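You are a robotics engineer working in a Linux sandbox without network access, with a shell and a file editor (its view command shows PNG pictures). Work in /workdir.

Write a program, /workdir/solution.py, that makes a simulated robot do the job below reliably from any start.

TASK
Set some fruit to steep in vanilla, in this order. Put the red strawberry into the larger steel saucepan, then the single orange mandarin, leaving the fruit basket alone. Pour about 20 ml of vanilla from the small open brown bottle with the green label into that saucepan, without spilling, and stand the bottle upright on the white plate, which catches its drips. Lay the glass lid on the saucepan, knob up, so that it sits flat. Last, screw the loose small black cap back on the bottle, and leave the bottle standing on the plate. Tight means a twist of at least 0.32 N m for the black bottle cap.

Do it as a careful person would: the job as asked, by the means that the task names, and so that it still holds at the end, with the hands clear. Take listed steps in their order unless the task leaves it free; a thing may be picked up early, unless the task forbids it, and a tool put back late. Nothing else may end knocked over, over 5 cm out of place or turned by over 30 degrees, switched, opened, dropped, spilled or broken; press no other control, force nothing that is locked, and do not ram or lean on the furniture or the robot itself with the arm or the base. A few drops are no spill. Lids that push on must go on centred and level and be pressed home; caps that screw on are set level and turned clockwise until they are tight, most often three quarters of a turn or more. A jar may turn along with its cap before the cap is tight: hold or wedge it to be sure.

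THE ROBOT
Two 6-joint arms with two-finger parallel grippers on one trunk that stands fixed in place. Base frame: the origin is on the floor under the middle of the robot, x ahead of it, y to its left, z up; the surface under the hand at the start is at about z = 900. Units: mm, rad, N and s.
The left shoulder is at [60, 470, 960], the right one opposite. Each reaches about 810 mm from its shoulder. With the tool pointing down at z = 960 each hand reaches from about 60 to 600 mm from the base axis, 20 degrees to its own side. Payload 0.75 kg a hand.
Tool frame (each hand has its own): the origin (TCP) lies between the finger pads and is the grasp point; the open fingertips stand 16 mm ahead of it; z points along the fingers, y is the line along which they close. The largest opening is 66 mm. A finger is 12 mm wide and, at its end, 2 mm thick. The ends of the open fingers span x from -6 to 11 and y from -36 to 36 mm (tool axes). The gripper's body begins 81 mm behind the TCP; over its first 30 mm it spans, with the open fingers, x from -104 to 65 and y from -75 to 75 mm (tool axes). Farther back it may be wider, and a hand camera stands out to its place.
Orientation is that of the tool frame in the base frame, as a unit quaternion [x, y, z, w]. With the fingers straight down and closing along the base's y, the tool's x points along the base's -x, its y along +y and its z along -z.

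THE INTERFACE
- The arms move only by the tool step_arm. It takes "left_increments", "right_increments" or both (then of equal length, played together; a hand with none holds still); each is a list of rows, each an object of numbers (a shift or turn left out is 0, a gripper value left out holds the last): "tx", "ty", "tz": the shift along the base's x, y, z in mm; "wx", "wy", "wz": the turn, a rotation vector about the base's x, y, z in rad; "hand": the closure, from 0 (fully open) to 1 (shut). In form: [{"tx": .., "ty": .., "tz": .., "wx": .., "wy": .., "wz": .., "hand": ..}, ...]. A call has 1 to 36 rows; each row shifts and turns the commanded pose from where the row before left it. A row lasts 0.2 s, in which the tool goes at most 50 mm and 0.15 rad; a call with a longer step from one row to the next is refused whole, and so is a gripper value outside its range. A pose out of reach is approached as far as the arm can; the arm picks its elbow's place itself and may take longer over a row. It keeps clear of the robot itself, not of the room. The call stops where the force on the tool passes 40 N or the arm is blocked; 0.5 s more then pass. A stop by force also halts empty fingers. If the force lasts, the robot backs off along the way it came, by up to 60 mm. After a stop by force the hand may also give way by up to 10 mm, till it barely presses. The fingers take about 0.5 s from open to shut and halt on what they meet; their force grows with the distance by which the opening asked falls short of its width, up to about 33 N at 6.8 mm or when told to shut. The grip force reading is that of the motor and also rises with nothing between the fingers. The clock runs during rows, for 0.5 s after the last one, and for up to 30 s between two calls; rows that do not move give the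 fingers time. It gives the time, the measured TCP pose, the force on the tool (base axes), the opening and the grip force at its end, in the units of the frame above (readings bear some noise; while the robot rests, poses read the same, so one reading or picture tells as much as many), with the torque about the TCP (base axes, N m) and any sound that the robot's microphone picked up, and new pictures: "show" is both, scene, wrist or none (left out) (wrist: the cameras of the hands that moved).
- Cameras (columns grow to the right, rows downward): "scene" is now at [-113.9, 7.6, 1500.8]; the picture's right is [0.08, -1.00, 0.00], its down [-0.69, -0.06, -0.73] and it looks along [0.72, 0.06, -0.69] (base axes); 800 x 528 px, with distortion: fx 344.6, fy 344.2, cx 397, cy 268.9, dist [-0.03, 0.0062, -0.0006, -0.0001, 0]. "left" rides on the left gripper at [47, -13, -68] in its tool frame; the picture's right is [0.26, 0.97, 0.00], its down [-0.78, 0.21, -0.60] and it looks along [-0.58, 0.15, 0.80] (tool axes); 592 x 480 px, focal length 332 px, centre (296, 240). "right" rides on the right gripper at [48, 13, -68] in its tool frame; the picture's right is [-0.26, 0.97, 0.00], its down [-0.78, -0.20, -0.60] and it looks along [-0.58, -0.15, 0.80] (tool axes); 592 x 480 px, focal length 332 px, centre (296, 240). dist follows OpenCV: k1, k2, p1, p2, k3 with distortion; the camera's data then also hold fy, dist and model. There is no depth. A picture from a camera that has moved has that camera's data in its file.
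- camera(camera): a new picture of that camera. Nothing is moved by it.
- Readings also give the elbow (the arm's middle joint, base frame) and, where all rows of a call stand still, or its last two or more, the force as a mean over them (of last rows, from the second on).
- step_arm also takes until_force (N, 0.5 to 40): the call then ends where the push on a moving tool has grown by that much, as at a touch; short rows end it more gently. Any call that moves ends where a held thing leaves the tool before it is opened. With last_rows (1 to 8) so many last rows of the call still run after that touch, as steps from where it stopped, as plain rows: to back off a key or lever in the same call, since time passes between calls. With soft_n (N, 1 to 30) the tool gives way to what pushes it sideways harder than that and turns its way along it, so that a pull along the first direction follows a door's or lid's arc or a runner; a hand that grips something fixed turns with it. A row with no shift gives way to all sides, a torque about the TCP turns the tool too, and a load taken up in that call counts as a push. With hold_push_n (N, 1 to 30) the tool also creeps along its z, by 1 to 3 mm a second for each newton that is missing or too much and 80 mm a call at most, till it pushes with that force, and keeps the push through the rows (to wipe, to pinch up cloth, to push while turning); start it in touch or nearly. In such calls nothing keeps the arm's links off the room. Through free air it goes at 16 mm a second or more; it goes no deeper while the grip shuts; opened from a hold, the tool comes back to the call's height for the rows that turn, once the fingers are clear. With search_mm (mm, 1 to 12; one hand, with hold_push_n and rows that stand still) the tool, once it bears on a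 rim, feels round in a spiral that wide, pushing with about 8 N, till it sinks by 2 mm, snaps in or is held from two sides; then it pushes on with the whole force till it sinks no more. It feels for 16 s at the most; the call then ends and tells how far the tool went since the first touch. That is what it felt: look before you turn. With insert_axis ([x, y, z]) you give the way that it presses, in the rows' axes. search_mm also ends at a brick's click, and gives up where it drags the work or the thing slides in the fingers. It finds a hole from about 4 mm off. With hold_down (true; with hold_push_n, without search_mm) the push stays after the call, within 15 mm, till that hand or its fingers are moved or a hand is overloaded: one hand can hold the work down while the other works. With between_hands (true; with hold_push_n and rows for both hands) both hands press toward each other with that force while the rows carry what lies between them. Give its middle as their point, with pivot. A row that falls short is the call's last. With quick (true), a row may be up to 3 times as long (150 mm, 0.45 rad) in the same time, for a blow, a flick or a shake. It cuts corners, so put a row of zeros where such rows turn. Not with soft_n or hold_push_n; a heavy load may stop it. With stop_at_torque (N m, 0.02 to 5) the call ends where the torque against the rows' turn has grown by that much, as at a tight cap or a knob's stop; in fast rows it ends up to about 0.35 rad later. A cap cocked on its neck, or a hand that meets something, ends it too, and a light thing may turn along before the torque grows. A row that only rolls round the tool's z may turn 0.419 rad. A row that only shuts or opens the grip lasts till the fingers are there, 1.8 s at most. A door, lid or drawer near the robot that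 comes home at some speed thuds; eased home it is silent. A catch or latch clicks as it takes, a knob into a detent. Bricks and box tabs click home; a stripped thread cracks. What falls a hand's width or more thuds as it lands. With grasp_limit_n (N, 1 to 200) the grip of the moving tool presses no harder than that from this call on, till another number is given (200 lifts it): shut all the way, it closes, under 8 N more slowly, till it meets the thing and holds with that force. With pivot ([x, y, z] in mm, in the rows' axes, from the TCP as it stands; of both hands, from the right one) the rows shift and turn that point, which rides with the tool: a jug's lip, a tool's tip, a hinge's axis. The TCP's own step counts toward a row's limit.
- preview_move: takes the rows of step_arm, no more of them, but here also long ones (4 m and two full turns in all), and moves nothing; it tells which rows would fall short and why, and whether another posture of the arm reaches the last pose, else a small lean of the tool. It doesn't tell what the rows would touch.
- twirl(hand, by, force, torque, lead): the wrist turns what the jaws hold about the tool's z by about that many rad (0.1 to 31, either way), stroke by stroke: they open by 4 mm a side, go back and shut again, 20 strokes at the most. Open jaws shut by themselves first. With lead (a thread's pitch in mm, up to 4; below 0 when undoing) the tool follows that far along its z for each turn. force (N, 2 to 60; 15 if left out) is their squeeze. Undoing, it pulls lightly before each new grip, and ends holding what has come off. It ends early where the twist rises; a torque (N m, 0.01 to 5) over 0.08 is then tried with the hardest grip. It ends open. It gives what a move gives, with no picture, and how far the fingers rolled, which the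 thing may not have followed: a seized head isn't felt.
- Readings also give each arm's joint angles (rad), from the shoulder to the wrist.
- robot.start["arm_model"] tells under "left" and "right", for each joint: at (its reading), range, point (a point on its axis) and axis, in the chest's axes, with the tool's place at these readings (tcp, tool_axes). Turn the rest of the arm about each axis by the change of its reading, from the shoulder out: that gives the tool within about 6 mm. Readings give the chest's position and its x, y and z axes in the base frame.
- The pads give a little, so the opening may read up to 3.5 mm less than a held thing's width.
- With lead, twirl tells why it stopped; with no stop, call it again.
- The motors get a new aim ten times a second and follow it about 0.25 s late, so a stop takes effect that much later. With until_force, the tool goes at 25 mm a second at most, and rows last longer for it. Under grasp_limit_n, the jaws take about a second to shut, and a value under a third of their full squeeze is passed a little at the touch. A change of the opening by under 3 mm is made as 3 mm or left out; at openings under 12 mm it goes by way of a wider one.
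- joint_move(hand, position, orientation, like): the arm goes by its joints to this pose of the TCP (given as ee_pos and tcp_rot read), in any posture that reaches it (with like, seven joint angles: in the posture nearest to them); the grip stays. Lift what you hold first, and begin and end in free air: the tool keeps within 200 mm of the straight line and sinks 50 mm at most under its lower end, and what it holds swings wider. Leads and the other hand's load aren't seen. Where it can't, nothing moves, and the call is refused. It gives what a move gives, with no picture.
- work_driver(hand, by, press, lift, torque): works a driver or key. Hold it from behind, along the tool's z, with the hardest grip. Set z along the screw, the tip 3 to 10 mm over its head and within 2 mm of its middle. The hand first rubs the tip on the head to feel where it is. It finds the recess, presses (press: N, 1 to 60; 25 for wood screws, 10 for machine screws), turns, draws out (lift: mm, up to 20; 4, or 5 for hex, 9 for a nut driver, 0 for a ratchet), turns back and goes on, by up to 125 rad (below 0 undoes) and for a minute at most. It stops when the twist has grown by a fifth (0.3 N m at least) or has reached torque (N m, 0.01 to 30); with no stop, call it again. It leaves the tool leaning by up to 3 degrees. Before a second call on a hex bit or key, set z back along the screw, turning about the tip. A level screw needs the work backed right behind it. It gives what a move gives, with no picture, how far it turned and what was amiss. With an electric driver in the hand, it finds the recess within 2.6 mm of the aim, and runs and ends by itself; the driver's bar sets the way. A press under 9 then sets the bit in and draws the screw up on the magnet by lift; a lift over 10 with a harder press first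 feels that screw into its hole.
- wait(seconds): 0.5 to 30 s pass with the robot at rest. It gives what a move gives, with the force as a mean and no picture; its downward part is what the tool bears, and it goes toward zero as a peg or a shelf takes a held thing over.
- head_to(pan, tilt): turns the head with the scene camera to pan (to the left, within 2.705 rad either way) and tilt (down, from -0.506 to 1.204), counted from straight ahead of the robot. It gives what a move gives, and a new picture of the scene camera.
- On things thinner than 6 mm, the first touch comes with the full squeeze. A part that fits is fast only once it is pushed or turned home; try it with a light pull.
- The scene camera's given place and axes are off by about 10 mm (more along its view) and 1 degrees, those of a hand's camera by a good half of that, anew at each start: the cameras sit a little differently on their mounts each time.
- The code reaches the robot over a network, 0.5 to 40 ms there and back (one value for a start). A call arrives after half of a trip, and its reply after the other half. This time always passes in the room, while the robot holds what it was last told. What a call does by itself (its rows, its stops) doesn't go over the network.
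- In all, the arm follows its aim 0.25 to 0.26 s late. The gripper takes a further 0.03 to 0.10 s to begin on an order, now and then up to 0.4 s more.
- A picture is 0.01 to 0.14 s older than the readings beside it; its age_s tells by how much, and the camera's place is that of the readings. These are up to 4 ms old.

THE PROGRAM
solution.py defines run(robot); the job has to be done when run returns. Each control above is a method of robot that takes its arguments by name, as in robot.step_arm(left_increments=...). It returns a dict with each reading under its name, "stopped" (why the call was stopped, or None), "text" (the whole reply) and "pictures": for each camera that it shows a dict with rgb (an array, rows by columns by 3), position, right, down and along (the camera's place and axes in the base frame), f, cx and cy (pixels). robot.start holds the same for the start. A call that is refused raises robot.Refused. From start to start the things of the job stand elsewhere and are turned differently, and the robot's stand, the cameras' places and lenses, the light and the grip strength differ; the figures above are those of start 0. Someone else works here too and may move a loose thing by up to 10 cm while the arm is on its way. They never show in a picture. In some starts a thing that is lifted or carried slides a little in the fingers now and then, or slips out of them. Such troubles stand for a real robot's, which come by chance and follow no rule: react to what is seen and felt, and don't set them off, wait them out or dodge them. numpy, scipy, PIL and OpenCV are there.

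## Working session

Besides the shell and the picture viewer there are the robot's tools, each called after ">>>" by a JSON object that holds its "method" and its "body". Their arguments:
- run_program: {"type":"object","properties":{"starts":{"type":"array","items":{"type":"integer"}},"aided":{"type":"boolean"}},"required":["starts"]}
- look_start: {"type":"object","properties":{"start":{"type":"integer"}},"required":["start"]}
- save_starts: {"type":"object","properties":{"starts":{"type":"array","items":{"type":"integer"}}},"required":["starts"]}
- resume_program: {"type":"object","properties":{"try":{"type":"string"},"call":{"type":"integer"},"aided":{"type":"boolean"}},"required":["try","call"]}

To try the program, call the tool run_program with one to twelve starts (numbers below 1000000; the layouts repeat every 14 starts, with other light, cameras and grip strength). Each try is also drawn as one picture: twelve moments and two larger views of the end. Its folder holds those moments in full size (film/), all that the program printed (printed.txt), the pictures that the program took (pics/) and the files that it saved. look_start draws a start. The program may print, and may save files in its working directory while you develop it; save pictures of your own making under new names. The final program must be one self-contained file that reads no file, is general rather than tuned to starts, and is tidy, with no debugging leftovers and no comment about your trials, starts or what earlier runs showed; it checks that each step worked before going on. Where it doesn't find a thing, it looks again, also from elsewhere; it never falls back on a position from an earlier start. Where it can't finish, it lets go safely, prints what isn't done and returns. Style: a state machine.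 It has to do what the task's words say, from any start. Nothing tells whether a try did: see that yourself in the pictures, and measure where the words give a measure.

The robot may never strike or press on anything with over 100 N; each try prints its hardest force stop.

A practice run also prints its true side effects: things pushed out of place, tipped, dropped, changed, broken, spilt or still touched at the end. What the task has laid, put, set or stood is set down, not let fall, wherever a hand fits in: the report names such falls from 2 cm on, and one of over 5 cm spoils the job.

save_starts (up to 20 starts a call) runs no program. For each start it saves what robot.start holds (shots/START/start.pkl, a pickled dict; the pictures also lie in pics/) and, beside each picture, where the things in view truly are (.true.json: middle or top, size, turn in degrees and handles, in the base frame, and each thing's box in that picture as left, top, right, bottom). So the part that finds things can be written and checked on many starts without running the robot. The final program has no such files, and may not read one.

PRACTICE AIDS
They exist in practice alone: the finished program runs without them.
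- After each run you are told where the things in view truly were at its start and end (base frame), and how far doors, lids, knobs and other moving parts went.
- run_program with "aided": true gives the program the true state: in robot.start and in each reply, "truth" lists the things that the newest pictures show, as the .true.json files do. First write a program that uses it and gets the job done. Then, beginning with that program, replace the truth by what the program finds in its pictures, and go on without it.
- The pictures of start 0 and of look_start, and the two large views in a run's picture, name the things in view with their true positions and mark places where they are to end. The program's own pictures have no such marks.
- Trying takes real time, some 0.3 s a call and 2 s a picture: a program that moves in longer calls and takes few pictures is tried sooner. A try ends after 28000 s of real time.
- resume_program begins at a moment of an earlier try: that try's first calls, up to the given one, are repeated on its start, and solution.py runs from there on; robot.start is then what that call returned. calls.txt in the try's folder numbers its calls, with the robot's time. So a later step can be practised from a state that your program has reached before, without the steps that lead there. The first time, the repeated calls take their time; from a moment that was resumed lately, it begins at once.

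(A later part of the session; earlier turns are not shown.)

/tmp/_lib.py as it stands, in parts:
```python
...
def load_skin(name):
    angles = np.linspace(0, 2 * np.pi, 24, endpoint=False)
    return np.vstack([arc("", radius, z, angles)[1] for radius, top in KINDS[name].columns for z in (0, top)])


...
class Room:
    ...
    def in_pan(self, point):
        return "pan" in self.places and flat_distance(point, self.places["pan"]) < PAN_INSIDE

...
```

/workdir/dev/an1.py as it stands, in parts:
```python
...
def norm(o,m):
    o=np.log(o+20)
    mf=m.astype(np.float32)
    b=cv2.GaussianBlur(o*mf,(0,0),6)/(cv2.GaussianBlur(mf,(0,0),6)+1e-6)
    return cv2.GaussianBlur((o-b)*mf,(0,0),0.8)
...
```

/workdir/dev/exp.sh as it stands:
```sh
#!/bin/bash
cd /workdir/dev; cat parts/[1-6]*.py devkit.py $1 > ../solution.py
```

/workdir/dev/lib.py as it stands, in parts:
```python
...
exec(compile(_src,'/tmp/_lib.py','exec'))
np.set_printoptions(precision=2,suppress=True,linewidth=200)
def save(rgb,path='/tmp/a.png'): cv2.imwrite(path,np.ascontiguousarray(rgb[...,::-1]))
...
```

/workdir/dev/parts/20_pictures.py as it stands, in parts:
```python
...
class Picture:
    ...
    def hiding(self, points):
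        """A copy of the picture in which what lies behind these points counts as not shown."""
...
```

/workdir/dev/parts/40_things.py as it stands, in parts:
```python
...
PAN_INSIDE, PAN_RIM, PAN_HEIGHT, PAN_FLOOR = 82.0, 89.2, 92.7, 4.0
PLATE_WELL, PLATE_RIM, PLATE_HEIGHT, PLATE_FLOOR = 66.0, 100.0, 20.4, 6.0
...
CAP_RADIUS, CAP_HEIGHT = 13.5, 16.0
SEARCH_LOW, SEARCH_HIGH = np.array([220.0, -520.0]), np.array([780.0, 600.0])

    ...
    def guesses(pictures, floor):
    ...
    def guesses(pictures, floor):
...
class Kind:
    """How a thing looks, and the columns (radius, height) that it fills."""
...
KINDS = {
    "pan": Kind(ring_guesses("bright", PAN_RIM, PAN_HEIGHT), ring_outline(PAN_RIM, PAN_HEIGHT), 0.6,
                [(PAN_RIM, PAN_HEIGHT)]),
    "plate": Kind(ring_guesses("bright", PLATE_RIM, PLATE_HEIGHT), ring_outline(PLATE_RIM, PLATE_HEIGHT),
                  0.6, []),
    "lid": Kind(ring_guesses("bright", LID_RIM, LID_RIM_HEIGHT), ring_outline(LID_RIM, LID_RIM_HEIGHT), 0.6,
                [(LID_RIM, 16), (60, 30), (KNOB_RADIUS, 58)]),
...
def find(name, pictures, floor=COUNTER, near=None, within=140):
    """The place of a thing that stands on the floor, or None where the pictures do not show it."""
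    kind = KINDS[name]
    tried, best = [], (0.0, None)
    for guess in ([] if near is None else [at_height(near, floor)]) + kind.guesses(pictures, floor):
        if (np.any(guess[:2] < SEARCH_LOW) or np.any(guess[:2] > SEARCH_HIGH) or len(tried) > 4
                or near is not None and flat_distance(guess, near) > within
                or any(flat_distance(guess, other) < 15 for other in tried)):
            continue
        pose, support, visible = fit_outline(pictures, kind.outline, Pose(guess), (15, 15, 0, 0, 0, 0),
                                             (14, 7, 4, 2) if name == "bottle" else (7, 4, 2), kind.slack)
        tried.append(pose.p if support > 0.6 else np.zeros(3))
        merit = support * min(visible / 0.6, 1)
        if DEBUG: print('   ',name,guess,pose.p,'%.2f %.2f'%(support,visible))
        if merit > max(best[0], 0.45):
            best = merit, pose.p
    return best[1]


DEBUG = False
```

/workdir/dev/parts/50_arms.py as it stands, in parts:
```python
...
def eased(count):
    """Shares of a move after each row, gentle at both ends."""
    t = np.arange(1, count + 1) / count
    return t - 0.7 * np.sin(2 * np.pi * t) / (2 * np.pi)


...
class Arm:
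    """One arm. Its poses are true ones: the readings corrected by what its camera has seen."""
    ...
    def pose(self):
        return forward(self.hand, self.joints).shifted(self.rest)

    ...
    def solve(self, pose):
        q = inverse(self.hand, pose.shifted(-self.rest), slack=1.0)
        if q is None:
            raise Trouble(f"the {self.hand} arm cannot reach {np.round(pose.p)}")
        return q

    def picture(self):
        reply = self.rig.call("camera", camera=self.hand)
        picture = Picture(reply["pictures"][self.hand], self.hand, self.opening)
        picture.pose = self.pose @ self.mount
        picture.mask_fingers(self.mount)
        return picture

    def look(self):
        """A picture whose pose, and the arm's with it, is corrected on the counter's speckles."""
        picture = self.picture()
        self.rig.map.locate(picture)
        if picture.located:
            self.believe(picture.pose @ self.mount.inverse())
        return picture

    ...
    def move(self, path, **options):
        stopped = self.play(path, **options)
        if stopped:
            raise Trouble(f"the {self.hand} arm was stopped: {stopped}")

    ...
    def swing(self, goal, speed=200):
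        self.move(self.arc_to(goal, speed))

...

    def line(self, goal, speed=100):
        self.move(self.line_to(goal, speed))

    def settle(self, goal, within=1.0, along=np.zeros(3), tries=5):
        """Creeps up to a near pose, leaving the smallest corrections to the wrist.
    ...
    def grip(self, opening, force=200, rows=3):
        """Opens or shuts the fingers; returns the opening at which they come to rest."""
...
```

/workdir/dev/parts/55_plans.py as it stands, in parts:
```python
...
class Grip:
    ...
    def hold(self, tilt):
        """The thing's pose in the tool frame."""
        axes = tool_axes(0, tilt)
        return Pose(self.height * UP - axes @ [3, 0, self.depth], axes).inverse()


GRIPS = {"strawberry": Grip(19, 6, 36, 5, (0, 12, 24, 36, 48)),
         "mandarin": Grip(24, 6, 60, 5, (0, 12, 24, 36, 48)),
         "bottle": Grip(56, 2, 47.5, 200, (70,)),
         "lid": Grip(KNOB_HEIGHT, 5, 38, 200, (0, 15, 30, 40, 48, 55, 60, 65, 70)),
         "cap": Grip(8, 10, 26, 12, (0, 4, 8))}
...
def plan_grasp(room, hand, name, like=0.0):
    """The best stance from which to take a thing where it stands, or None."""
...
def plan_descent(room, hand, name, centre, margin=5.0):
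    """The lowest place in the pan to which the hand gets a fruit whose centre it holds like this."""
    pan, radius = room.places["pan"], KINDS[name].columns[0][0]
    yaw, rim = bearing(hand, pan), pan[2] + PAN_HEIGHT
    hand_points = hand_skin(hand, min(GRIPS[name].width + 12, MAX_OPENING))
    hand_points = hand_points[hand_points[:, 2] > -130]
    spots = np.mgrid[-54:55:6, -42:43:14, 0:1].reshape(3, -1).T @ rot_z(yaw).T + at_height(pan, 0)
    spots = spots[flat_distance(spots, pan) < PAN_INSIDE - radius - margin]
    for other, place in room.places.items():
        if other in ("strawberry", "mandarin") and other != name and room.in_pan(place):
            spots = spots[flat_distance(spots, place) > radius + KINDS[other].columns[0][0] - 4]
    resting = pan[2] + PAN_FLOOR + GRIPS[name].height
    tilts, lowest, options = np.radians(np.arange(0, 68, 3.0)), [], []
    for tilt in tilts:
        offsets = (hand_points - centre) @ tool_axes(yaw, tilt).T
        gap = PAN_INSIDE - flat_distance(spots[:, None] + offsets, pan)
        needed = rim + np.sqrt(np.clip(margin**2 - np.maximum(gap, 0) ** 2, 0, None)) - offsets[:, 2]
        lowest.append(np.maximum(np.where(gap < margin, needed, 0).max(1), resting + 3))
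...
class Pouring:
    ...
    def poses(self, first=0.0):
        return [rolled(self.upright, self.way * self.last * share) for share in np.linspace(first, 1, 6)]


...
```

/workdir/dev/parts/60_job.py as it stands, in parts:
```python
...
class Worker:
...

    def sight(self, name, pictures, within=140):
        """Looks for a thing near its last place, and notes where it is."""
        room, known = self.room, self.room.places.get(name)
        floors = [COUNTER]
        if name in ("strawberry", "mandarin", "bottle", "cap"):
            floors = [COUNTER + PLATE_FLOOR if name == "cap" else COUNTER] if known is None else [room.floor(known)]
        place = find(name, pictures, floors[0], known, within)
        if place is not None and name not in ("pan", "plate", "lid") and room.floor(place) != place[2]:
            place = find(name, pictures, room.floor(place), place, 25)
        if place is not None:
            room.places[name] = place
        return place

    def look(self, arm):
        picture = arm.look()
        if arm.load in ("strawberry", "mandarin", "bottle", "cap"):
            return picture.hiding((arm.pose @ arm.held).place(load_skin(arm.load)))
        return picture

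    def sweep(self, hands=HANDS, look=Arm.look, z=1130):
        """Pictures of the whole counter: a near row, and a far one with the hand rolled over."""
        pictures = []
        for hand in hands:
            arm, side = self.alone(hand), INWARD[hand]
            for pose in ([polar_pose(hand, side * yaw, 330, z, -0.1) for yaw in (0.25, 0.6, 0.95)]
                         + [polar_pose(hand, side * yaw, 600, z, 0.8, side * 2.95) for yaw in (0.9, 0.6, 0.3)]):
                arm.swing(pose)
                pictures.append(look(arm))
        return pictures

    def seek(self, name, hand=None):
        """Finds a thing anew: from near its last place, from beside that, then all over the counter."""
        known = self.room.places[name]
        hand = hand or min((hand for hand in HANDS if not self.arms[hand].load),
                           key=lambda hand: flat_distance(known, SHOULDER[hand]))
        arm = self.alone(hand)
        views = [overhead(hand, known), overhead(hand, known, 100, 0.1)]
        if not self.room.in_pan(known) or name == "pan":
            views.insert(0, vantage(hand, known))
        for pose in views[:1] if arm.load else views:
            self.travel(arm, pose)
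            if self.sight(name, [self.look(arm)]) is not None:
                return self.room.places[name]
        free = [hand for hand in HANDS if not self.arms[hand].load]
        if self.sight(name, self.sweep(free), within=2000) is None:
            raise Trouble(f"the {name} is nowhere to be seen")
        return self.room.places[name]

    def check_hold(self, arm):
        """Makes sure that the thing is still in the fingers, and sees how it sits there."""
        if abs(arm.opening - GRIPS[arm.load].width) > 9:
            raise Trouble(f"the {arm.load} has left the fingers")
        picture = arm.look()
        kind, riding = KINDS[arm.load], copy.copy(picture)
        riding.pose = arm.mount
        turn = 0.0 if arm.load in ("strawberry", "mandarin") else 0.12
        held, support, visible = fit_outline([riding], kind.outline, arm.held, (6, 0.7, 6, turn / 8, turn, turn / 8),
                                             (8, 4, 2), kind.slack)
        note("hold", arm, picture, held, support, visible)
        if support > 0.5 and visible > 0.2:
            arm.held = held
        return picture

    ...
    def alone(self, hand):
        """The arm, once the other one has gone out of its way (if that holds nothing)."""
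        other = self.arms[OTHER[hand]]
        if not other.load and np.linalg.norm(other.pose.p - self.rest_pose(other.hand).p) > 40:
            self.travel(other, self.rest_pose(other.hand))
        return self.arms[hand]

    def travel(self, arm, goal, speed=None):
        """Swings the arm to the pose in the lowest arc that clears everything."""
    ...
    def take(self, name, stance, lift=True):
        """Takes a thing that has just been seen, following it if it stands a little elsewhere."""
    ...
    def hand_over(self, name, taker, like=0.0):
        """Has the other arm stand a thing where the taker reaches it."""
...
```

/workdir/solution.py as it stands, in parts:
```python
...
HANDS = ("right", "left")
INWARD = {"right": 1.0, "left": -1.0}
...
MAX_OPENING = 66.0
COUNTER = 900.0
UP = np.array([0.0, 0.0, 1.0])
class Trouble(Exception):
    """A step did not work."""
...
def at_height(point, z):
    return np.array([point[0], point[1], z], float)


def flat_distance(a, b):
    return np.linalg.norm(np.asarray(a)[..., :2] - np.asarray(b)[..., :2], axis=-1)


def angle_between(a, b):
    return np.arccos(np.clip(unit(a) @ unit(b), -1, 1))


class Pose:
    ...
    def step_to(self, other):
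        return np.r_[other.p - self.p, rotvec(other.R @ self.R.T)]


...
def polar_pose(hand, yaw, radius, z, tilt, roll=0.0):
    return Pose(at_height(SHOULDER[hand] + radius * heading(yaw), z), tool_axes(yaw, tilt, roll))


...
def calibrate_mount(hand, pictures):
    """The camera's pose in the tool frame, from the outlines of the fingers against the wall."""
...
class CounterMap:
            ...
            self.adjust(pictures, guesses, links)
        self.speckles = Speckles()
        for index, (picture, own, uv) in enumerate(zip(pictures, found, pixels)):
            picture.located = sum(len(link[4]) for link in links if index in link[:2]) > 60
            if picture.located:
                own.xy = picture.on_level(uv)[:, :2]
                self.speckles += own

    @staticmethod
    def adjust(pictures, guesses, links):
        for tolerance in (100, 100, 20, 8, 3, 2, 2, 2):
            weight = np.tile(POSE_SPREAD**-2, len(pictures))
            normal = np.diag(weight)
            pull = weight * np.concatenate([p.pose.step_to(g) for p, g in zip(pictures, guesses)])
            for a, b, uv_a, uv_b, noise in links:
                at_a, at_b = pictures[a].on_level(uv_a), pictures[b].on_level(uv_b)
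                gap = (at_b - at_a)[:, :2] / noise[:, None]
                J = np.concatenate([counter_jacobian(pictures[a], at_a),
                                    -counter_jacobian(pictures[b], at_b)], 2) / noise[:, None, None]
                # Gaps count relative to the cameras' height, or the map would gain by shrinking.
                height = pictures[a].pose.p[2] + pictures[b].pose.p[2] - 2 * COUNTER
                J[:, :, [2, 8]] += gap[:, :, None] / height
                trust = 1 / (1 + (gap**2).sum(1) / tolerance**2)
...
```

View /workdir/start0/pics/000_scene.png

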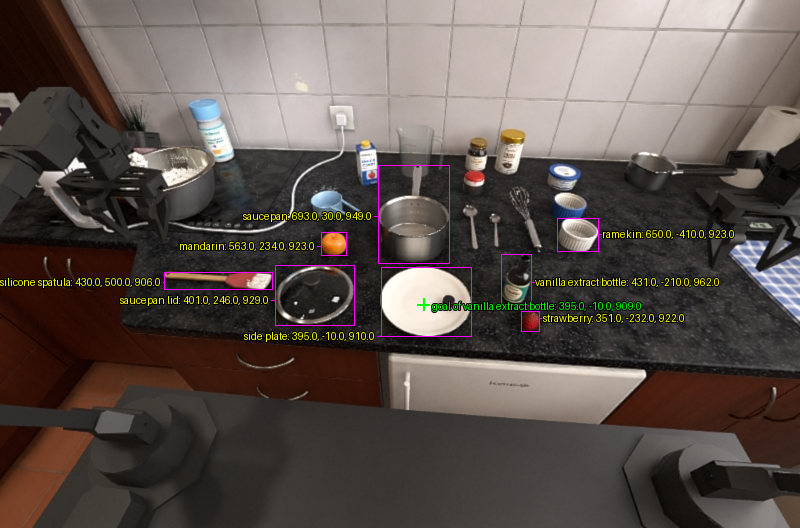

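```bash
cd /workdir/dev
cat > parts/65_states.py <<'E'


# ----------------------------------------------------------------------------------------------
# The job as a state machine
# ----------------------------------------------------------------------------------------------

LOW_FALL = 48.0
ATTEMPTS = 5


class Job(Worker):
    """Each state does one step, checks it and names the next state."""

    def __init__(self, robot):
        super().__init__(robot)
        self.fruit = ["strawberry", "mandarin"]     # what has yet to go into the pan
        self.poured = 0.0
        self.side = 1                               # to which side the pouring hand is turned
        self.failures = {}

    def calibrate(self):
        turn = (0.35, 0.55, 0.2, 0.7, 0.45)[self.failures.get("calibrate", 0)]
        for hand, arm in self.arms.items():
            arm.swing(polar_pose(hand, turn * INWARD[hand], 380, 1220, 1.25))
            pictures = []
            for opening in (MAX_OPENING, 46, 26):
                arm.grip(opening)
                pictures.append(arm.picture())
                pictures[-1].clear[:] = True
            arm.grip(MAX_OPENING)
            arm.mount = calibrate_mount(hand, pictures)
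        return "survey"

    def survey(self):
        pictures = self.sweep(look=Arm.picture, z=1130 + 15 * self.failures.get("survey", 0))
        self.rig.map = CounterMap(pictures)
        note("survey", pictures)
        pictures = [picture for picture in pictures if picture.located]
        self.room.places.clear()
        missing = [name for name in KINDS if self.sight(name, pictures) is None]
        if missing:
            self.room.places.clear()
            raise Trouble("not found: " + ", ".join(missing))
        return "take_fruit"

    # ---- the fruit

    def take_fruit(self):
        name, room = self.fruit[0], self.room
        if room.in_pan(self.seek(name)):
            return self.next_fruit()
        falls = {}
        for hand in HANDS:
            descent = plan_descent(room, hand, name, GRIPS[name].hold(0).place(GRIPS[name].height * UP))
            if descent:
                falls[hand] = max(descent.fall, LOW_FALL)
        if not falls:
            raise Trouble("the pan is out of reach")
        hands = [hand for hand in falls if falls[hand] < min(falls.values()) + 4]
        grasps = list(filter(None, (plan_grasp(room, hand, name) for hand in hands)))
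        if not grasps:
            self.hand_over(name, hands[0])
            return "take_fruit"
        self.take(name, min(grasps, key=lambda grasp: grasp.cost))
        return "lower_fruit"

    def lower_fruit(self):
        name, room = self.fruit[0], self.room
        arm = self.holder(name)
        self.seek("pan", arm.hand)
        self.check_hold(arm)
        centre = arm.held.place(GRIPS[name].height * UP)
        descent = plan_descent(room, arm.hand, name, centre)
        if descent is None:
            raise Trouble("the pan is out of reach")
        self.travel(arm, descent.poses[0])
        pan = room.places["pan"]
        seen = self.sight("pan", [self.check_hold(arm)])
        if seen is not None and flat_distance(seen, pan) > 4:
            raise Trouble("the pan has moved")
        arm.settle(descent.poses[0], within=2)
        arm.move(arm.through(descent.poses[1:], 50))
        note("descended", arm, descent)
        arm.load = None
        arm.grip(min(arm.opening + 12, MAX_OPENING))
        arm.move(arm.through(descent.poses[-2::-1], 70))
        room.places[name] = at_height(descent.poses[-1].place(centre), pan[2] + PAN_FLOOR)
        if not room.in_pan(self.seek(name, arm.hand)):
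            raise Trouble(f"the {name} is not in the pan")
        return self.next_fruit()

    def next_fruit(self):
        self.fruit.pop(0)
        self.failures.clear()
        return "take_fruit" if self.fruit else "take_bottle"
E
python - <<'E'
import re
p='/workdir/dev/parts/50_arms.py';s=open(p).read()
s=s.replace('''    def line(self, goal, speed=100):''','''    def through(self, poses, speed):
        """The joint angles along straight lines through the poses, at an even pace."""
        corners = np.array([self.joints] + [self.solve(pose) for pose in poses])
        places = np.array([self.pose.p] + [pose.p for pose in poses])
        lengths = np.r_[0, np.cumsum(np.linalg.norm(np.diff(places, axis=0), axis=1) + 1e-3)]
        at = lengths[-1] * eased(int(lengths[-1] / (0.2 * speed)) + 1)
        return np.transpose([np.interp(at, lengths, angles) for angles in corners.T])

    def line(self, goal, speed=100):''')
open(p,'w').write(s)
p='/workdir/dev/parts/40_things.py';s=open(p).read()
a=s.index('    "pan": Kind(');b=s.index('    "plate": Kind(');c=s.index('    "lid": Kind(')
s=s[:a]+s[b:c]+s[a:b]+s[c:]
s=s.replace("        if DEBUG: print('   ',name,guess,pose.p,'%.2f %.2f'%(support,visible))\n","        note('fit', name, guess, pose, support, visible)\n").replace("\n\nDEBUG = False\n","\n\n")
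open(p,'w').write(s)
p='/workdir/dev/parts/60_job.py';s=open(p).read()
a=s.index('    def sight(');b=s.index('    def look(')
s=s[:a]+'''    def sight(self, name, pictures, within=140):
        """Looks for a thing near its last place, and notes where it is."""
        room, known = self.room, self.room.places.get(name)
        small = name not in ("pan", "plate", "lid")
        if name in FRUIT and known is not None:
            # In the pan a fruit may be half hidden, and is known by its colour alone.
            for guess in KINDS[name].guesses(pictures, COUNTER + PAN_FLOOR):
                if room.in_pan(guess):
                    room.places[name] = guess
                    return guess
        floor = room.floor(known) if small and known is not None else COUNTER + PLATE_FLOOR * (name == "cap")
        place = find(name, pictures, floor, known, within)
        if place is not None and small and abs(room.floor(place) - floor) > 1:
            place = find(name, pictures, room.floor(place), place, 25)
        note("sight", name, pictures, place)
        if place is not None:
            room.places[name] = place
        return place

'''+s[b:]
s=s.replace('''    def check_hold(self, arm):''','''    def holder(self, name):
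        for arm in self.arms.values():
            if arm.load == name:
                return arm
        raise Trouble(f"no hand holds the {name}")

    def check_hold(self, arm):''')
s=s.replace('''        turn = 0.0 if arm.load in ("strawberry", "mandarin") else 0.12''','''        turn = 0.0 if arm.load in FRUIT else 0.12''')
s=s.replace('''            arm.held = held
        return picture''','''            arm.held = held
        return self.without_load(arm, picture)''')
a=s.index('    def look(');b=s.index('    def sweep(')
s=s[:a]+'''    @staticmethod
    def without_load(arm, picture):
        if arm.load in (None, "lid"):
            return picture
        return picture.hiding((arm.pose @ arm.held).place(load_skin(arm.load)))

'''+s[b:]
s=s.replace("self.sight(name, [self.look(arm)])","self.sight(name, [self.without_load(arm, arm.look())])")
s=s.replace('''        for pose in views[:1] if arm.load else views:''','''        for pose in views[:1] if arm.load else views:''')
open(p,'w').write(s)
p='/workdir/dev/parts/40_things.py';s=open(p).read()
s=s.replace("SEARCH_LOW, SEARCH_HIGH =",'FRUIT = ("strawberry", "mandarin")\nSEARCH_LOW, SEARCH_HIGH =')
open(p,'w').write(s)
p='/workdir/dev/parts/55_plans.py';s=open(p).read()
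s=s.replace('other in ("strawberry", "mandarin")','other in FRUIT')
open(p,'w').write(s)
p='/workdir/dev/lib.py';s=open(p).read()
s=s.replace("np.set_printoptions","def note(*a): pass\nnp.set_printoptions",1)
open(p,'w').write(s)
E
cat > devkit.py <<'E'
import pickle, os, time, traceback
np.set_printoptions(precision=1,suppress=True,linewidth=200)
TN={'pan':'saucepan','plate':'side plate','lid':'saucepan lid','strawberry':'strawberry','mandarin':'mandarin','bottle':'vanilla extract bottle','cap':'black bottle cap'}
LOG=[];G={}
def log(*a): LOG.append('[%d %.0f] '%(G['spy'].n,G['spy'].last.get('time',0))+' '.join(str(x) for x in a))
def say(*a): log(*a);print(LOG[-1])
class Spy:
    def __init__(s,robot): s.robot=robot;s.start=s.last=robot.start;s.Refused=robot.Refused;s.truth={};s.n=0;s.note(robot.start);s.notes=[];G['spy']=s;s.npic=0
    def note(s,r):
        for t in r.get('truth',[]) or []:
            o=s.truth.get(t['name'])
            if o and 'centre' in t and np.linalg.norm(np.array(o['centre'])-t['centre'])>3 and t['name'] not in [TN.get(a.load) for a in G['job'].arms.values()]: log('TRUTH moved',t['name'],o['centre'],t['centre'],t.get('tilt'),'tcp',[a.pose.p for a in G['job'].arms.values()])
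            s.truth[t['name']]=t
    def __getattr__(s,name):
        def f(**k):
            t0=time.time();r=getattr(s.robot,name)(**k);s.notes.append((name,time.time()-t0,r.get('time')));s.n+=1
            if 'time' in r: s.last=r
            s.note(r)
            if r.get('stopped'): say('STOP',r['stopped'])
            for l in r['text'].split('\n'):
                if 'sound' in l or 'heard' in l: say(l)
            if name=='twirl' or 'search_mm' in k: log(name,' | '.join(l for l in r['text'].split('\n') if not l.startswith(('left_','right_','chest','head','time'))))
            return r
        return f
KEEP=[]
def keep(tag,*x): KEEP.append((tag,)+x);return x[0]
def tr(name):
    t=G['spy'].truth.get(TN[name]);return t and (t['centre'],t.get('tilt'))
def err(a,b): e=a.step_to(b);return '%s %s'%(e[:3],np.degrees(e[3:]))
def note(tag,*a):
    if tag=='fit': log('    fit',a[0],a[1],a[2].p,'%.2f %.2f'%a[3:])
    elif tag=='sight':
        log('  sight',a[0],a[2],'truth',tr(a[0]),[getattr(p,'matches',0)*(1 if p.located else -1) for p in a[1]][:2])
        if len(a[1])==1: keep('sight',a[1][0],a[0],a[2],G['spy'].n)
    elif tag=='settled': log('  settled',a[0].hand,err(a[0].pose,a[1]),a[2])
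    elif tag=='hold': log('  hold',a[0].load,'w%.1f'%a[0].opening,err(a[0].held,a[2]),'%.2f %.2f'%a[3:],a[1].located,tr(a[0].load));keep('hold',a[1],a[0].load,a[0].mount,a[2],G['spy'].n)
    elif tag=='took': log('  took',a[1],a[0].hand,'w%.1f'%a[0].opening,'tilt %.0f'%np.degrees(angle_between(a[2].down.R[:,2],-UP)),err(a[0].pose,a[2].down),a[3])
    elif tag=='lowered': log('  lowered',a[0].load,err(a[0].pose,a[1].down))
    elif tag=='descended': log('  descended fall %.0f'%a[1].fall,err(a[0].pose,a[1].poses[-1]))
    elif tag=='survey':
        for p in a[0]: keep('survey',p)
    elif tag=='keep': keep(*a,G['spy'].n)
    else: log(' ',tag,*a)
def pack(x):
    if isinstance(x,Picture): return {**x.__dict__,'grey':None,'tones':{},'pose':(x.pose.p,x.pose.R),'clear':np.packbits(x.clear)}
    return (x.p,x.R) if isinstance(x,Pose) else x
def dump():
    pickle.dump([tuple(pack(x) for x in k) for k in KEEP],open('keep.pkl','wb'))
    open('log.txt','w').write('\n'.join(LOG)+'\n')
def states(job,state,until=(),jump={}):
    while state not in until and state!='done':
        log('STATE',state)
        try: state=getattr(job,state)()
        except Trouble as t:
            say('TROUBLE',state,t);state=job.fall_back(state) if hasattr(job,'fall_back') and not G.get('strict') else 'done'
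        state=jump.get(state,state)
def run(robot):
    spy=Spy(robot);G['job']=job=Job(spy)
    try: body(job,spy)
    except Exception: say(traceback.format_exc()[-900:])
    finally:
        dump();print('sim %.0f s, real %.0f s'%(spy.last.get('time',0),sum(n[1] for n in spy.notes)))
E
cat > e8.py <<'E'
def body(job,spy):
    states(job,'calibrate',until=['take_bottle'])
E
./exp.sh e8.py; python -c "
import ast;ast.parse(open('/workdir/solution.py').read())"; pip list 2>/dev/null | grep -i -E "flake|lint|black"
```

```text
(no output)
```

>>> {"method": "run_program", "body": {"starts": [0,2], "aided": true}}

```text
start 0: the program ran to its end; ended at 145 s after 89 calls; force stops 1, the hardest at 40 N; side effects: none; picture: runs/012_start0/film.png
truly, at the start (base frame, mm): strawberry middle [351.0, -232.0, 922.0], turned 55.0 degrees; saucepan middle [693.0, 30.0, 949.0], turned 0.0 degrees; mandarin middle [563.0, 234.0, 923.0], turned -156.0 degrees; vanilla extract bottle middle [431.0, -210.0, 962.0], turned -119.0 degrees; side plate middle [395.0, -10.0, 910.0], turned -90.0 degrees; saucepan lid middle [401.0, 246.0, 929.0], turned -12.0 degrees; silicone spatula middle [430.0, 500.0, 906.0], turned -90.0 degrees; hob power key middle [644.0, 505.0, 903.0], slid to -0.0 (shut 0.0, open 2.0); ramekin middle [650.0, -410.0, 923.0], turned -90.0 degrees; hob plus key middle [644.0, 542.0, 903.0], slid to -0.0 (shut 0.0, open 2.0); hob minus key middle [644.0, 570.0, 903.0], slid to -0.0 (shut 0.0, open 2.0)
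truly, at the end (base frame, mm): strawberry middle [656.0, 56.0, 921.0], turned 120.0 degrees; saucepan middle [693.0, 30.0, 949.0], turned 0.0 degrees; mandarin middle [563.0, 234.0, 923.0], turned -156.0 degrees; vanilla extract bottle middle [431.0, -210.0, 962.0], turned -119.0 degrees; side plate middle [395.0, -10.0, 910.0], turned -90.0 degrees; saucepan lid middle [401.0, 246.0, 929.0], turned -12.0 degrees; spoon middle [690.0, -135.0, 909.0], turned 2.0 degrees; black bottle cap middle [395.0, -62.0, 914.0], turned -90.0 degrees; measuring cup middle [704.0, 253.0, 928.0], turned -125.0 degrees; teaspoon middle [680.0, -200.0, 907.0], turned -4.0 degrees; dial middle [890.0, -150.0, 948.0], turned to 0.0 degrees (shut 0.0, open 355.0); kitchen timer middle [890.0, -150.0, 917.0], turned -90.0 degrees; whisk middle [730.0, -290.0, 927.0], turned 3.0 degrees; double cream carton middle [930.0, 200.0, 966.0], turned -65.0 degrees; lid middle [930.0, 200.0, 1031.0], turned -65.0 degrees; ramekin middle [650.0, -410.0, 923.0], turned -90.0 degrees
truly, parts that move: hob power key slides from 0 (shut) to 2 (open) mm: -0 at the start, -0 to -0 on the way, -0 at the end; hob plus key slides from 0 (shut) to 2 (open) mm: -0 at the start, -0 to -0 on the way, -0 at the end; hob minus key slides from 0 (shut) to 2 (open) mm: -0 at the start, -0 to -0 on the way, -0 at the end; top baking drawer slides from 0 (shut) to 380 (open) mm: 0 at the start, 0 to 0 on the way, 0 at the end; dial turns from 0 (shut) to 355 (open) degrees: 0 at the start, 0 to 0 on the way, 0 at the end; front right ring key slides from 0 (shut) to 2 (open) mm: -0 at the start, -0 to -0 on the way, -0 at the end
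[89 145] STOP stopped in row 5 (left hand): the force on the tool passed its limit at 40 N (the readings are from after the stop); the commanded pose is now the measured one
[89 145] TROUBLE lower_fruit the left arm was stopped: stopped in row 5 (left hand): the force on the tool passed its limit at 40 N (the readings are from after the stop); the commanded pose is now the measured one
sim 145 s, real 291 s

start 2: the program ran to its end; ended at 163 s after 97 calls; force stops 0; side effects: mandarin is still touched; picture: runs/012_start2/film.png
truly, at the start (base frame, mm): strawberry middle [374.0, 39.0, 922.0], turned -143.0 degrees; saucepan middle [693.0, 230.0, 949.0], turned 0.0 degrees; mandarin middle [556.0, 432.0, 923.0], turned -91.0 degrees; vanilla extract bottle middle [485.0, -83.0, 962.0], turned 14.0 degrees; side plate middle [395.0, 190.0, 910.0], turned -90.0 degrees; saucepan lid middle [420.0, 400.0, 929.0], turned -90.0 degrees; black bottle cap middle [395.0, 138.0, 914.0], turned -90.0 degrees; tea towel middle [520.0, -728.0, 903.0], its own corners [[345.0, -626.0, 901.0], [348.0, -631.0, 903.0], [354.0, -629.0, 904.0], [359.0, -629.0, 906.0]], 26% lying open
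truly, at the end (base frame, mm): strawberry middle [611.0, 227.0, 927.0], turned -112.0 degrees; saucepan middle [693.0, 230.0, 949.0], turned 0.0 degrees; mandarin middle [529.0, 267.0, 1076.0], turned -111.0 degrees; vanilla extract bottle middle [485.0, -83.0, 962.0], turned 14.0 degrees; side plate middle [395.0, 190.0, 910.0], turned -90.0 degrees; saucepan lid middle [389.0, 464.0, 929.0], turned -91.0 degrees; ramekin middle [650.0, -210.0, 923.0], turned -90.0 degrees; black bottle cap middle [395.0, 138.0, 914.0], turned -90.0 degrees; ramekin middle [780.0, -220.0, 923.0], turned -90.0 degrees; whisk middle [730.0, -90.0, 927.0], turned 3.0 degrees; spoon middle [690.0, 65.0, 909.0], turned 2.0 degrees; measuring cup middle [704.0, 453.0, 928.0], turned -125.0 degrees; teaspoon middle [680.0, 0.0, 907.0], turned -4.0 degrees; lid middle [960.0, -250.0, 944.0], turned -82.0 degrees; cream cheese tub middle [960.0, -250.0, 923.0], turned -82.0 degrees; double cream carton middle [930.0, 400.0, 966.0], turned -65.0 degrees
truly, parts that move: top baking drawer slides from 0 (shut) to 380 (open) mm: 0 at the start, 0 to 0 on the way, 0 at the end; dial turns from 0 (shut) to 355 (open) degrees: 0 at the start, 0 to 0 on the way, 0 at the end; hob power key slides from 0 (shut) to 2 (open) mm: -0 at the start, -0 to -0 on the way, -0 at the end; hob plus key slides from 0 (shut) to 2 (open) mm: -0 at the start, -0 to -0 on the way, -0 at the end; hob minus key slides from 0 (shut) to 2 (open) mm: -0 at the start, -0 to -0 on the way, -0 at the end; back right ring key slides from 0 (shut) to 2 (open) mm: -0 at the start, -0 to -0 on the way, -0 at the end; second baking drawer slides from 0 (shut) to 380 (open) mm: 0 at the start, 0 to 0 on the way, 0 at the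 end
[97 162] TROUBLE lower_fruit the pan is out of reach
sim 162 s, real 346 s
```

```bash
cd /workdir/runs; ls 012_start0; cut -c1-220 012_start0/log.txt | grep -v "    fit"; echo; cut -c1-220 012_start2/log.txt | grep -v "    fit" | tail -n +10
```

```text
calls.txt
film
film.png
keep.pkl
log.txt
pics
printed.txt
solution.py
[0 0] STATE calibrate
[16 20] STATE survey
[26 40] TRUTH moved ramekin [650.0, -410.0, 923.0] [780.0, -420.0, 923.0] 0 tcp [array([ 434.3,    0.1, 1127.4]), array([ 360.5,  426.9, 1159.4])]
[27 40] TRUTH moved ramekin [780.0, -420.0, 923.0] [650.0, -410.0, 923.0] 0 tcp [array([ 556.9, -131.1, 1126.1]), array([ 360.6,  426.9, 1159.7])]
[27 40] TRUTH moved ramekin [650.0, -410.0, 923.0] [780.0, -420.0, 923.0] 0 tcp [array([ 556.9, -131.1, 1126.1]), array([ 360.6,  426.9, 1159.7])]
[28 42] TRUTH moved ramekin [780.0, -420.0, 923.0] [650.0, -410.0, 923.0] 0 tcp [array([ 556.9, -131.1, 1126.1]), array([ 360.6,  426.9, 1159.7])]
[28 42] TRUTH moved ramekin [650.0, -410.0, 923.0] [780.0, -420.0, 923.0] 0 tcp [array([ 556.9, -131.1, 1126.1]), array([ 360.6,  426.9, 1159.7])]
[29 42] TRUTH moved ramekin [780.0, -420.0, 923.0] [650.0, -410.0, 923.0] 0 tcp [array([ 631. , -291.3, 1142.4]), array([ 360.6,  426.9, 1159.7])]
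[29 42] TRUTH moved ramekin [650.0, -410.0, 923.0] [780.0, -420.0, 923.0] 0 tcp [array([ 631. , -291.3, 1142.4]), array([ 360.6,  426.9, 1159.7])]
[30 47] TRUTH moved ramekin [780.0, -420.0, 923.0] [650.0, -410.0, 923.0] 0 tcp [array([ 631. , -291.3, 1142.4]), array([ 360.6,  426.9, 1159.7])]
[39 60] TRUTH moved lid [960.0, -450.0, 944.0] [930.0, 200.0, 1031.0] 0 tcp [array([ 354.1, -428.2, 1157.8]), array([ 431. ,   -0.3, 1129. ])]
[42 62]   sight plate [393.4 -11.4 900. ] truth ([395.0, -10.0, 910.0], 0) [0, 0]
[42 62]   sight pan [608.4  28.2 900. ] truth ([693.0, 30.0, 949.0], 0) [0, 0]
[42 62]   sight lid [400.  244.7 900. ] truth ([401.0, 246.0, 929.0], 0) [0, 0]
[42 62]   sight strawberry [ 349.3 -233.5  900. ] truth ([351.0, -232.0, 922.0], 0) [0, 0]
[42 62]   sight mandarin [561.4 231.9 900. ] truth ([563.0, 234.0, 923.0], 0) [0, 0]
[42 62]   sight bottle [ 429.2 -211.5  900. ] truth ([431.0, -210.0, 962.0], 0) [0, 0]
[42 62]   sight cap [393.4 -63.4 906. ] truth ([395.0, -62.0, 914.0], 0) [0, 0]
[42 62] STATE take_fruit
[45 83]   sight strawberry [ 348.7 -234.   900. ] truth ([351.0, -232.0, 922.0], 0) [1676]
[47 86]   sight strawberry [ 348.6 -233.5  900. ] truth ([351.0, -232.0, 922.0], 0) [602]
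[50 90]   settled right [ 0.2 -1.3  2.5] [-0.2 -0.2  0.4] 2
[52 91]   sight strawberry [ 348.6 -233.2  900. ] truth ([351.0, -232.0, 922.0], 0) [266]
[54 94]   settled right [ 1.2 -0.1  0.5] [ 0.1 -0.5  0.1] 2
[55 98]   took strawberry right w35.8 tilt 12 [ 0.6 -0.6 -0.5] [-0.1 -0.4  0.4] [ 348.6 -233.2  900. ]
[57 99]   hold strawberry w35.8 [-0.3 -0.2 -0.9] [-0.  0.  0.] 1.00 0.71 True ([350.0, -233.0, 941.0], 0)
[59 103]   hold strawberry w35.8 [-0.  -0.   6.2] [ 0.  0. -0.] 1.00 0.77 True ([412.0, 2.0, 947.0], 4)
[62 106]   settled right [0.3 0.2 0.8] [ 0.2 -0.6  0.2] 2
[63 108]   lowered strawberry [-0.7 -0.5 -0.4] [-0.2 -0.  -0.1]
[66 111]   sight strawberry [408.7   2.5 906. ] truth ([411.0, 4.0, 928.0], 0) [359]
[66 111] STATE take_fruit
[69 119]   sight strawberry [408.8   3.8 906. ] truth ([411.0, 4.0, 928.0], 0) [1042]
[71 121]   sight strawberry [408.8   2.9 906. ] truth ([411.0, 4.0, 928.0], 0) [443]
[73 123]   settled left [ 0.3  0.2 -0.6] [0.1 0.3 0.4] 1
[75 125]   sight strawberry [410.    0.7 906. ] truth ([411.0, 4.0, 928.0], 0) [100]
[78 128]   settled left [ 0.9 -0.1  1. ] [0.2 0.2 0.1] 3
[79 132]   took strawberry left w34.0 tilt 12 [ 0.3  0.7 -2.8] [0.2 0.2 0.1] [410.    0.7 906. ]
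[81 133]   hold strawberry w34.0 [-1.4 -2.3  0.9] [-0.  0.  0.] 0.66 0.73 True ([408.0, 5.0, 939.0], 1)
[81 133] STATE lower_fruit
[83 136]   sight pan [608.7  28.4 900. ] truth ([693.0, 30.0, 949.0], 0) [777]
[84 136]   hold strawberry w34.0 [1.8 0.7 2.5] [ 0.  0. -0.] 0.86 0.75 True ([526.0, 95.0, 1090.0], 14)
[86 139]   hold strawberry w34.0 [-0.6  0.4  4.8] [ 0. -0. -0.] 0.64 0.75 False ([598.0, 42.0, 1043.0], 33)
[86 139]   sight pan [609.2  27.  900. ] truth ([693.0, 30.0, 949.0], 0) [-34]
[86 139]   settled left [-0.8 -0.6 -0.9] [ 0.2  0.1 -0. ] 0
[87 141]   descended fall 40 [1.9 0.3 2.6] [-0.3 -0.2  0.1]
[88 144] TRUTH moved strawberry [595.0, 40.0, 966.0] [656.0, 56.0, 921.0] 121 tcp [array([ 351.8, -426.7, 1174.6]), array([595.7,  39.1, 972.8])]
[89 145] STOP stopped in row 5 (left hand): the force on the tool passed its limit at 40 N (the readings are from after the stop); the commanded pose is now the measured one
[89 145] TROUBLE lower_fruit the left arm was stopped: stopped in row 5 (left hand): the force on the tool passed its limit at 40 N (the readings are from after the stop); the commanded pose is now the measured one

[30 47] TRUTH moved ramekin [780.0, -220.0, 923.0] [650.0, -210.0, 923.0] 0 tcp [array([ 634.4, -293.9, 1129.5]), array([ 359.6,  424.1, 1161.5])]
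[41 62] TRUTH moved lid [960.0, -250.0, 944.0] [930.0, 400.0, 1031.0] 0 tcp [array([ 354.2, -427.3, 1166.4]), array([ 556.9,  129.2, 1130.6])]
[42 62]   sight plate [394.4 188.2 900. ] truth ([395.0, 190.0, 910.0], 0) [0, 0]
[42 62]   sight pan [609.2 229.  900. ] truth ([693.0, 230.0, 949.0], 0) [0, 0]
[42 62]   sight lid [418.9 398.5 900. ] truth ([420.0, 400.0, 929.0], 0) [0, 0]
[42 62]   sight strawberry [373.7  36.2 900. ] truth ([374.0, 39.0, 922.0], 0) [0, 0]
[42 62]   sight mandarin [554.1 431.1 900. ] truth ([556.0, 432.0, 923.0], 0) [0, 0]
[42 62]   sight bottle [485.5 -84.2 900. ] truth ([485.0, -83.0, 962.0], 0) [0, 0]
[42 62]   sight cap [394.4 136.3 906. ] truth ([395.0, 138.0, 914.0], 0) [0, 0]
[42 62] STATE take_fruit
[44 81]   sight strawberry [372.2  37.8 900. ] truth ([374.0, 39.0, 922.0], 0) [1005]
[46 84]   sight strawberry [372.2  37.7 900. ] truth ([374.0, 39.0, 922.0], 0) [995]
[47 86]   settled left [-1.  -0.2  0.7] [-0.1  0.   0.2] 0
[49 87]   sight strawberry [371.9  37.9 900. ] truth ([374.0, 39.0, 922.0], 0) [508]
[52 91]   settled left [ 0.5 -0.2  0.2] [-0.2  0.1  0. ] 3
[53 95]   took strawberry left w32.3 tilt 0 [ 0.6 -0.9  2. ] [-0.3  0.2  0. ] [371.9  37.9 900. ]
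[55 97]   hold strawberry w32.3 [-0.5 -0.7  1.3] [-0.  0.  0.] 0.93 0.62 True ([374.0, 36.0, 948.0], 1)
[55 97] STATE lower_fruit
[57 100]   sight pan [609.6 229.  900. ] truth ([693.0, 230.0, 949.0], 0) [818]
[58 100]   hold strawberry w32.3 [-0.2  0.2  0.4] [ 0. -0. -0.] 0.90 0.60 True ([528.0, 268.0, 1085.0], 4)
[60 103]   hold strawberry w32.3 [-1.7  0.1  3.1] [ 0.  0. -0.] 0.84 0.67 True ([612.0, 232.0, 1033.0], 21)
[60 103]   sight pan None truth ([693.0, 230.0, 949.0], 0) [61]
[64 108]   settled left [ 0.2 -0.3 -0.9] [-0.1 -0.   0. ] 4
[65 112]   descended fall 3 [2.1 1.3 1.8] [ 0.1 -0.2  0.2]
[66 113] TRUTH moved strawberry [608.0, 228.0, 928.0] [611.0, 227.0, 927.0] 0 tcp [array([ 352.2, -427.6, 1169.3]), array([608. , 228.2, 930. ])]
[69 121] STATE take_fruit
[71 128]   sight mandarin [554.5 430.6 900. ] truth ([556.0, 432.0, 923.0], 0) [855]
[73 132] TRUTH moved saucepan lid [420.0, 400.0, 929.0] [389.0, 464.0, 929.0] 0 tcp [array([ 351.8, -427.6, 1169.9]), array([ 462.9,  436.8, 1088.1])]
[74 132]   sight mandarin [555.1 431.4 900. ] truth ([556.0, 432.0, 923.0], 0) [460]
[75 133]   settled left [-0.5 -0.  -0.7] [-0.1  0.1  0.1] 0
[77 135]   sight mandarin [554.9 431.1 900. ] truth ([556.0, 432.0, 923.0], 0) [264]
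[79 137]   settled left [ 0.3  0.7 -1.1] [ 0.2 -0.2 -0.3] 2
[80 139]   took mandarin left w59.7 tilt 0 [-0.1 -0.1 -2.7] [-0.  -0.  -0.2] [554.9 431.1 900. ]
[82 141]   hold mandarin w59.7 [-0.3 -0.  -0.2] [ 0. -0. -0.] 1.00 0.79 True ([554.0, 432.0, 937.0], 0)
[82 141] STATE lower_fruit
[84 144]   sight pan None truth ([693.0, 230.0, 949.0], 0) [655]
[93 159] TRUTH moved ramekin [650.0, -210.0, 923.0] [780.0, -220.0, 923.0] 0 tcp [array([ 431.5,   -0.9, 1122.1]), array([ 530.5,  266. , 1086.6])]
[94 159] TRUTH moved ramekin [780.0, -220.0, 923.0] [650.0, -210.0, 923.0] 0 tcp [array([ 555.9, -130. , 1131.6]), array([ 530.5,  266. , 1086.6])]
[94 159] TRUTH moved ramekin [650.0, -210.0, 923.0] [780.0, -220.0, 923.0] 0 tcp [array([ 555.9, -130. , 1131.6]), array([ 530.5,  266. , 1086.6])]
[95 162] TRUTH moved ramekin [780.0, -220.0, 923.0] [650.0, -210.0, 923.0] 0 tcp [array([ 556.3, -129.9, 1131.6]), array([ 530.5,  266. , 1086.6])]
[95 162] TRUTH moved ramekin [650.0, -210.0, 923.0] [780.0, -220.0, 923.0] 0 tcp [array([ 556.3, -129.9, 1131.6]), array([ 530.5,  266. , 1086.6])]
[95 162] TRUTH moved lid [930.0, 400.0, 1031.0] [960.0, -250.0, 944.0] 0 tcp [array([ 556.3, -129.9, 1131.6]), array([ 530.5,  266. , 1086.6])]
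[95 162] TRUTH moved lid [960.0, -250.0, 944.0] [930.0, 400.0, 1031.0] 0 tcp [array([ 556.3, -129.9, 1131.6]), array([ 530.5,  266. , 1086.6])]
[96 162] TRUTH moved ramekin [780.0, -220.0, 923.0] [650.0, -210.0, 923.0] 0 tcp [array([ 633.4, -294. , 1126.8]), array([ 530.7,  265.9, 1087.2])]
[96 162] TRUTH moved ramekin [650.0, -210.0, 923.0] [780.0, -220.0, 923.0] 0 tcp [array([ 633.4, -294. , 1126.8]), array([ 530.7,  265.9, 1087.2])]
[96 162] TRUTH moved lid [930.0, 400.0, 1031.0] [960.0, -250.0, 944.0] 0 tcp [array([ 633.4, -294. , 1126.8]), array([ 530.7,  265.9, 1087.2])]
[96 162] TRUTH moved lid [960.0, -250.0, 944.0] [930.0, 400.0, 1031.0] 0 tcp [array([ 633.4, -294. , 1126.8]), array([ 530.7,  265.9, 1087.2])]
[96 162]   sight pan [609.4 228.5 900. ] truth ([693.0, 230.0, 949.0], 0) [2416, 2632]
[97 162] TRUTH moved ramekin [780.0, -220.0, 923.0] [650.0, -210.0, 923.0] 0 tcp [array([ 634.4, -294.5, 1126.4]), array([ 530.7,  265.9, 1087.2])]
[97 162] TRUTH moved ramekin [650.0, -210.0, 923.0] [780.0, -220.0, 923.0] 0 tcp [array([ 634.4, -294.5, 1126.4]), array([ 530.7,  265.9, 1087.2])]
[97 162] TRUTH moved lid [930.0, 400.0, 1031.0] [960.0, -250.0, 944.0] 0 tcp [array([ 634.4, -294.5, 1126.4]), array([ 530.7,  265.9, 1087.2])]
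[97 162] TRUTH moved lid [960.0, -250.0, 944.0] [930.0, 400.0, 1031.0] 0 tcp [array([ 634.4, -294.5, 1126.4]), array([ 530.7,  265.9, 1087.2])]
[97 162]   hold mandarin w59.7 [-0.1  0.   0.3] [ 0. -0. -0.] 1.00 0.79 True ([529.0, 267.0, 1076.0], 3)
[97 162] TROUBLE lower_fruit the pan is out of reach
```

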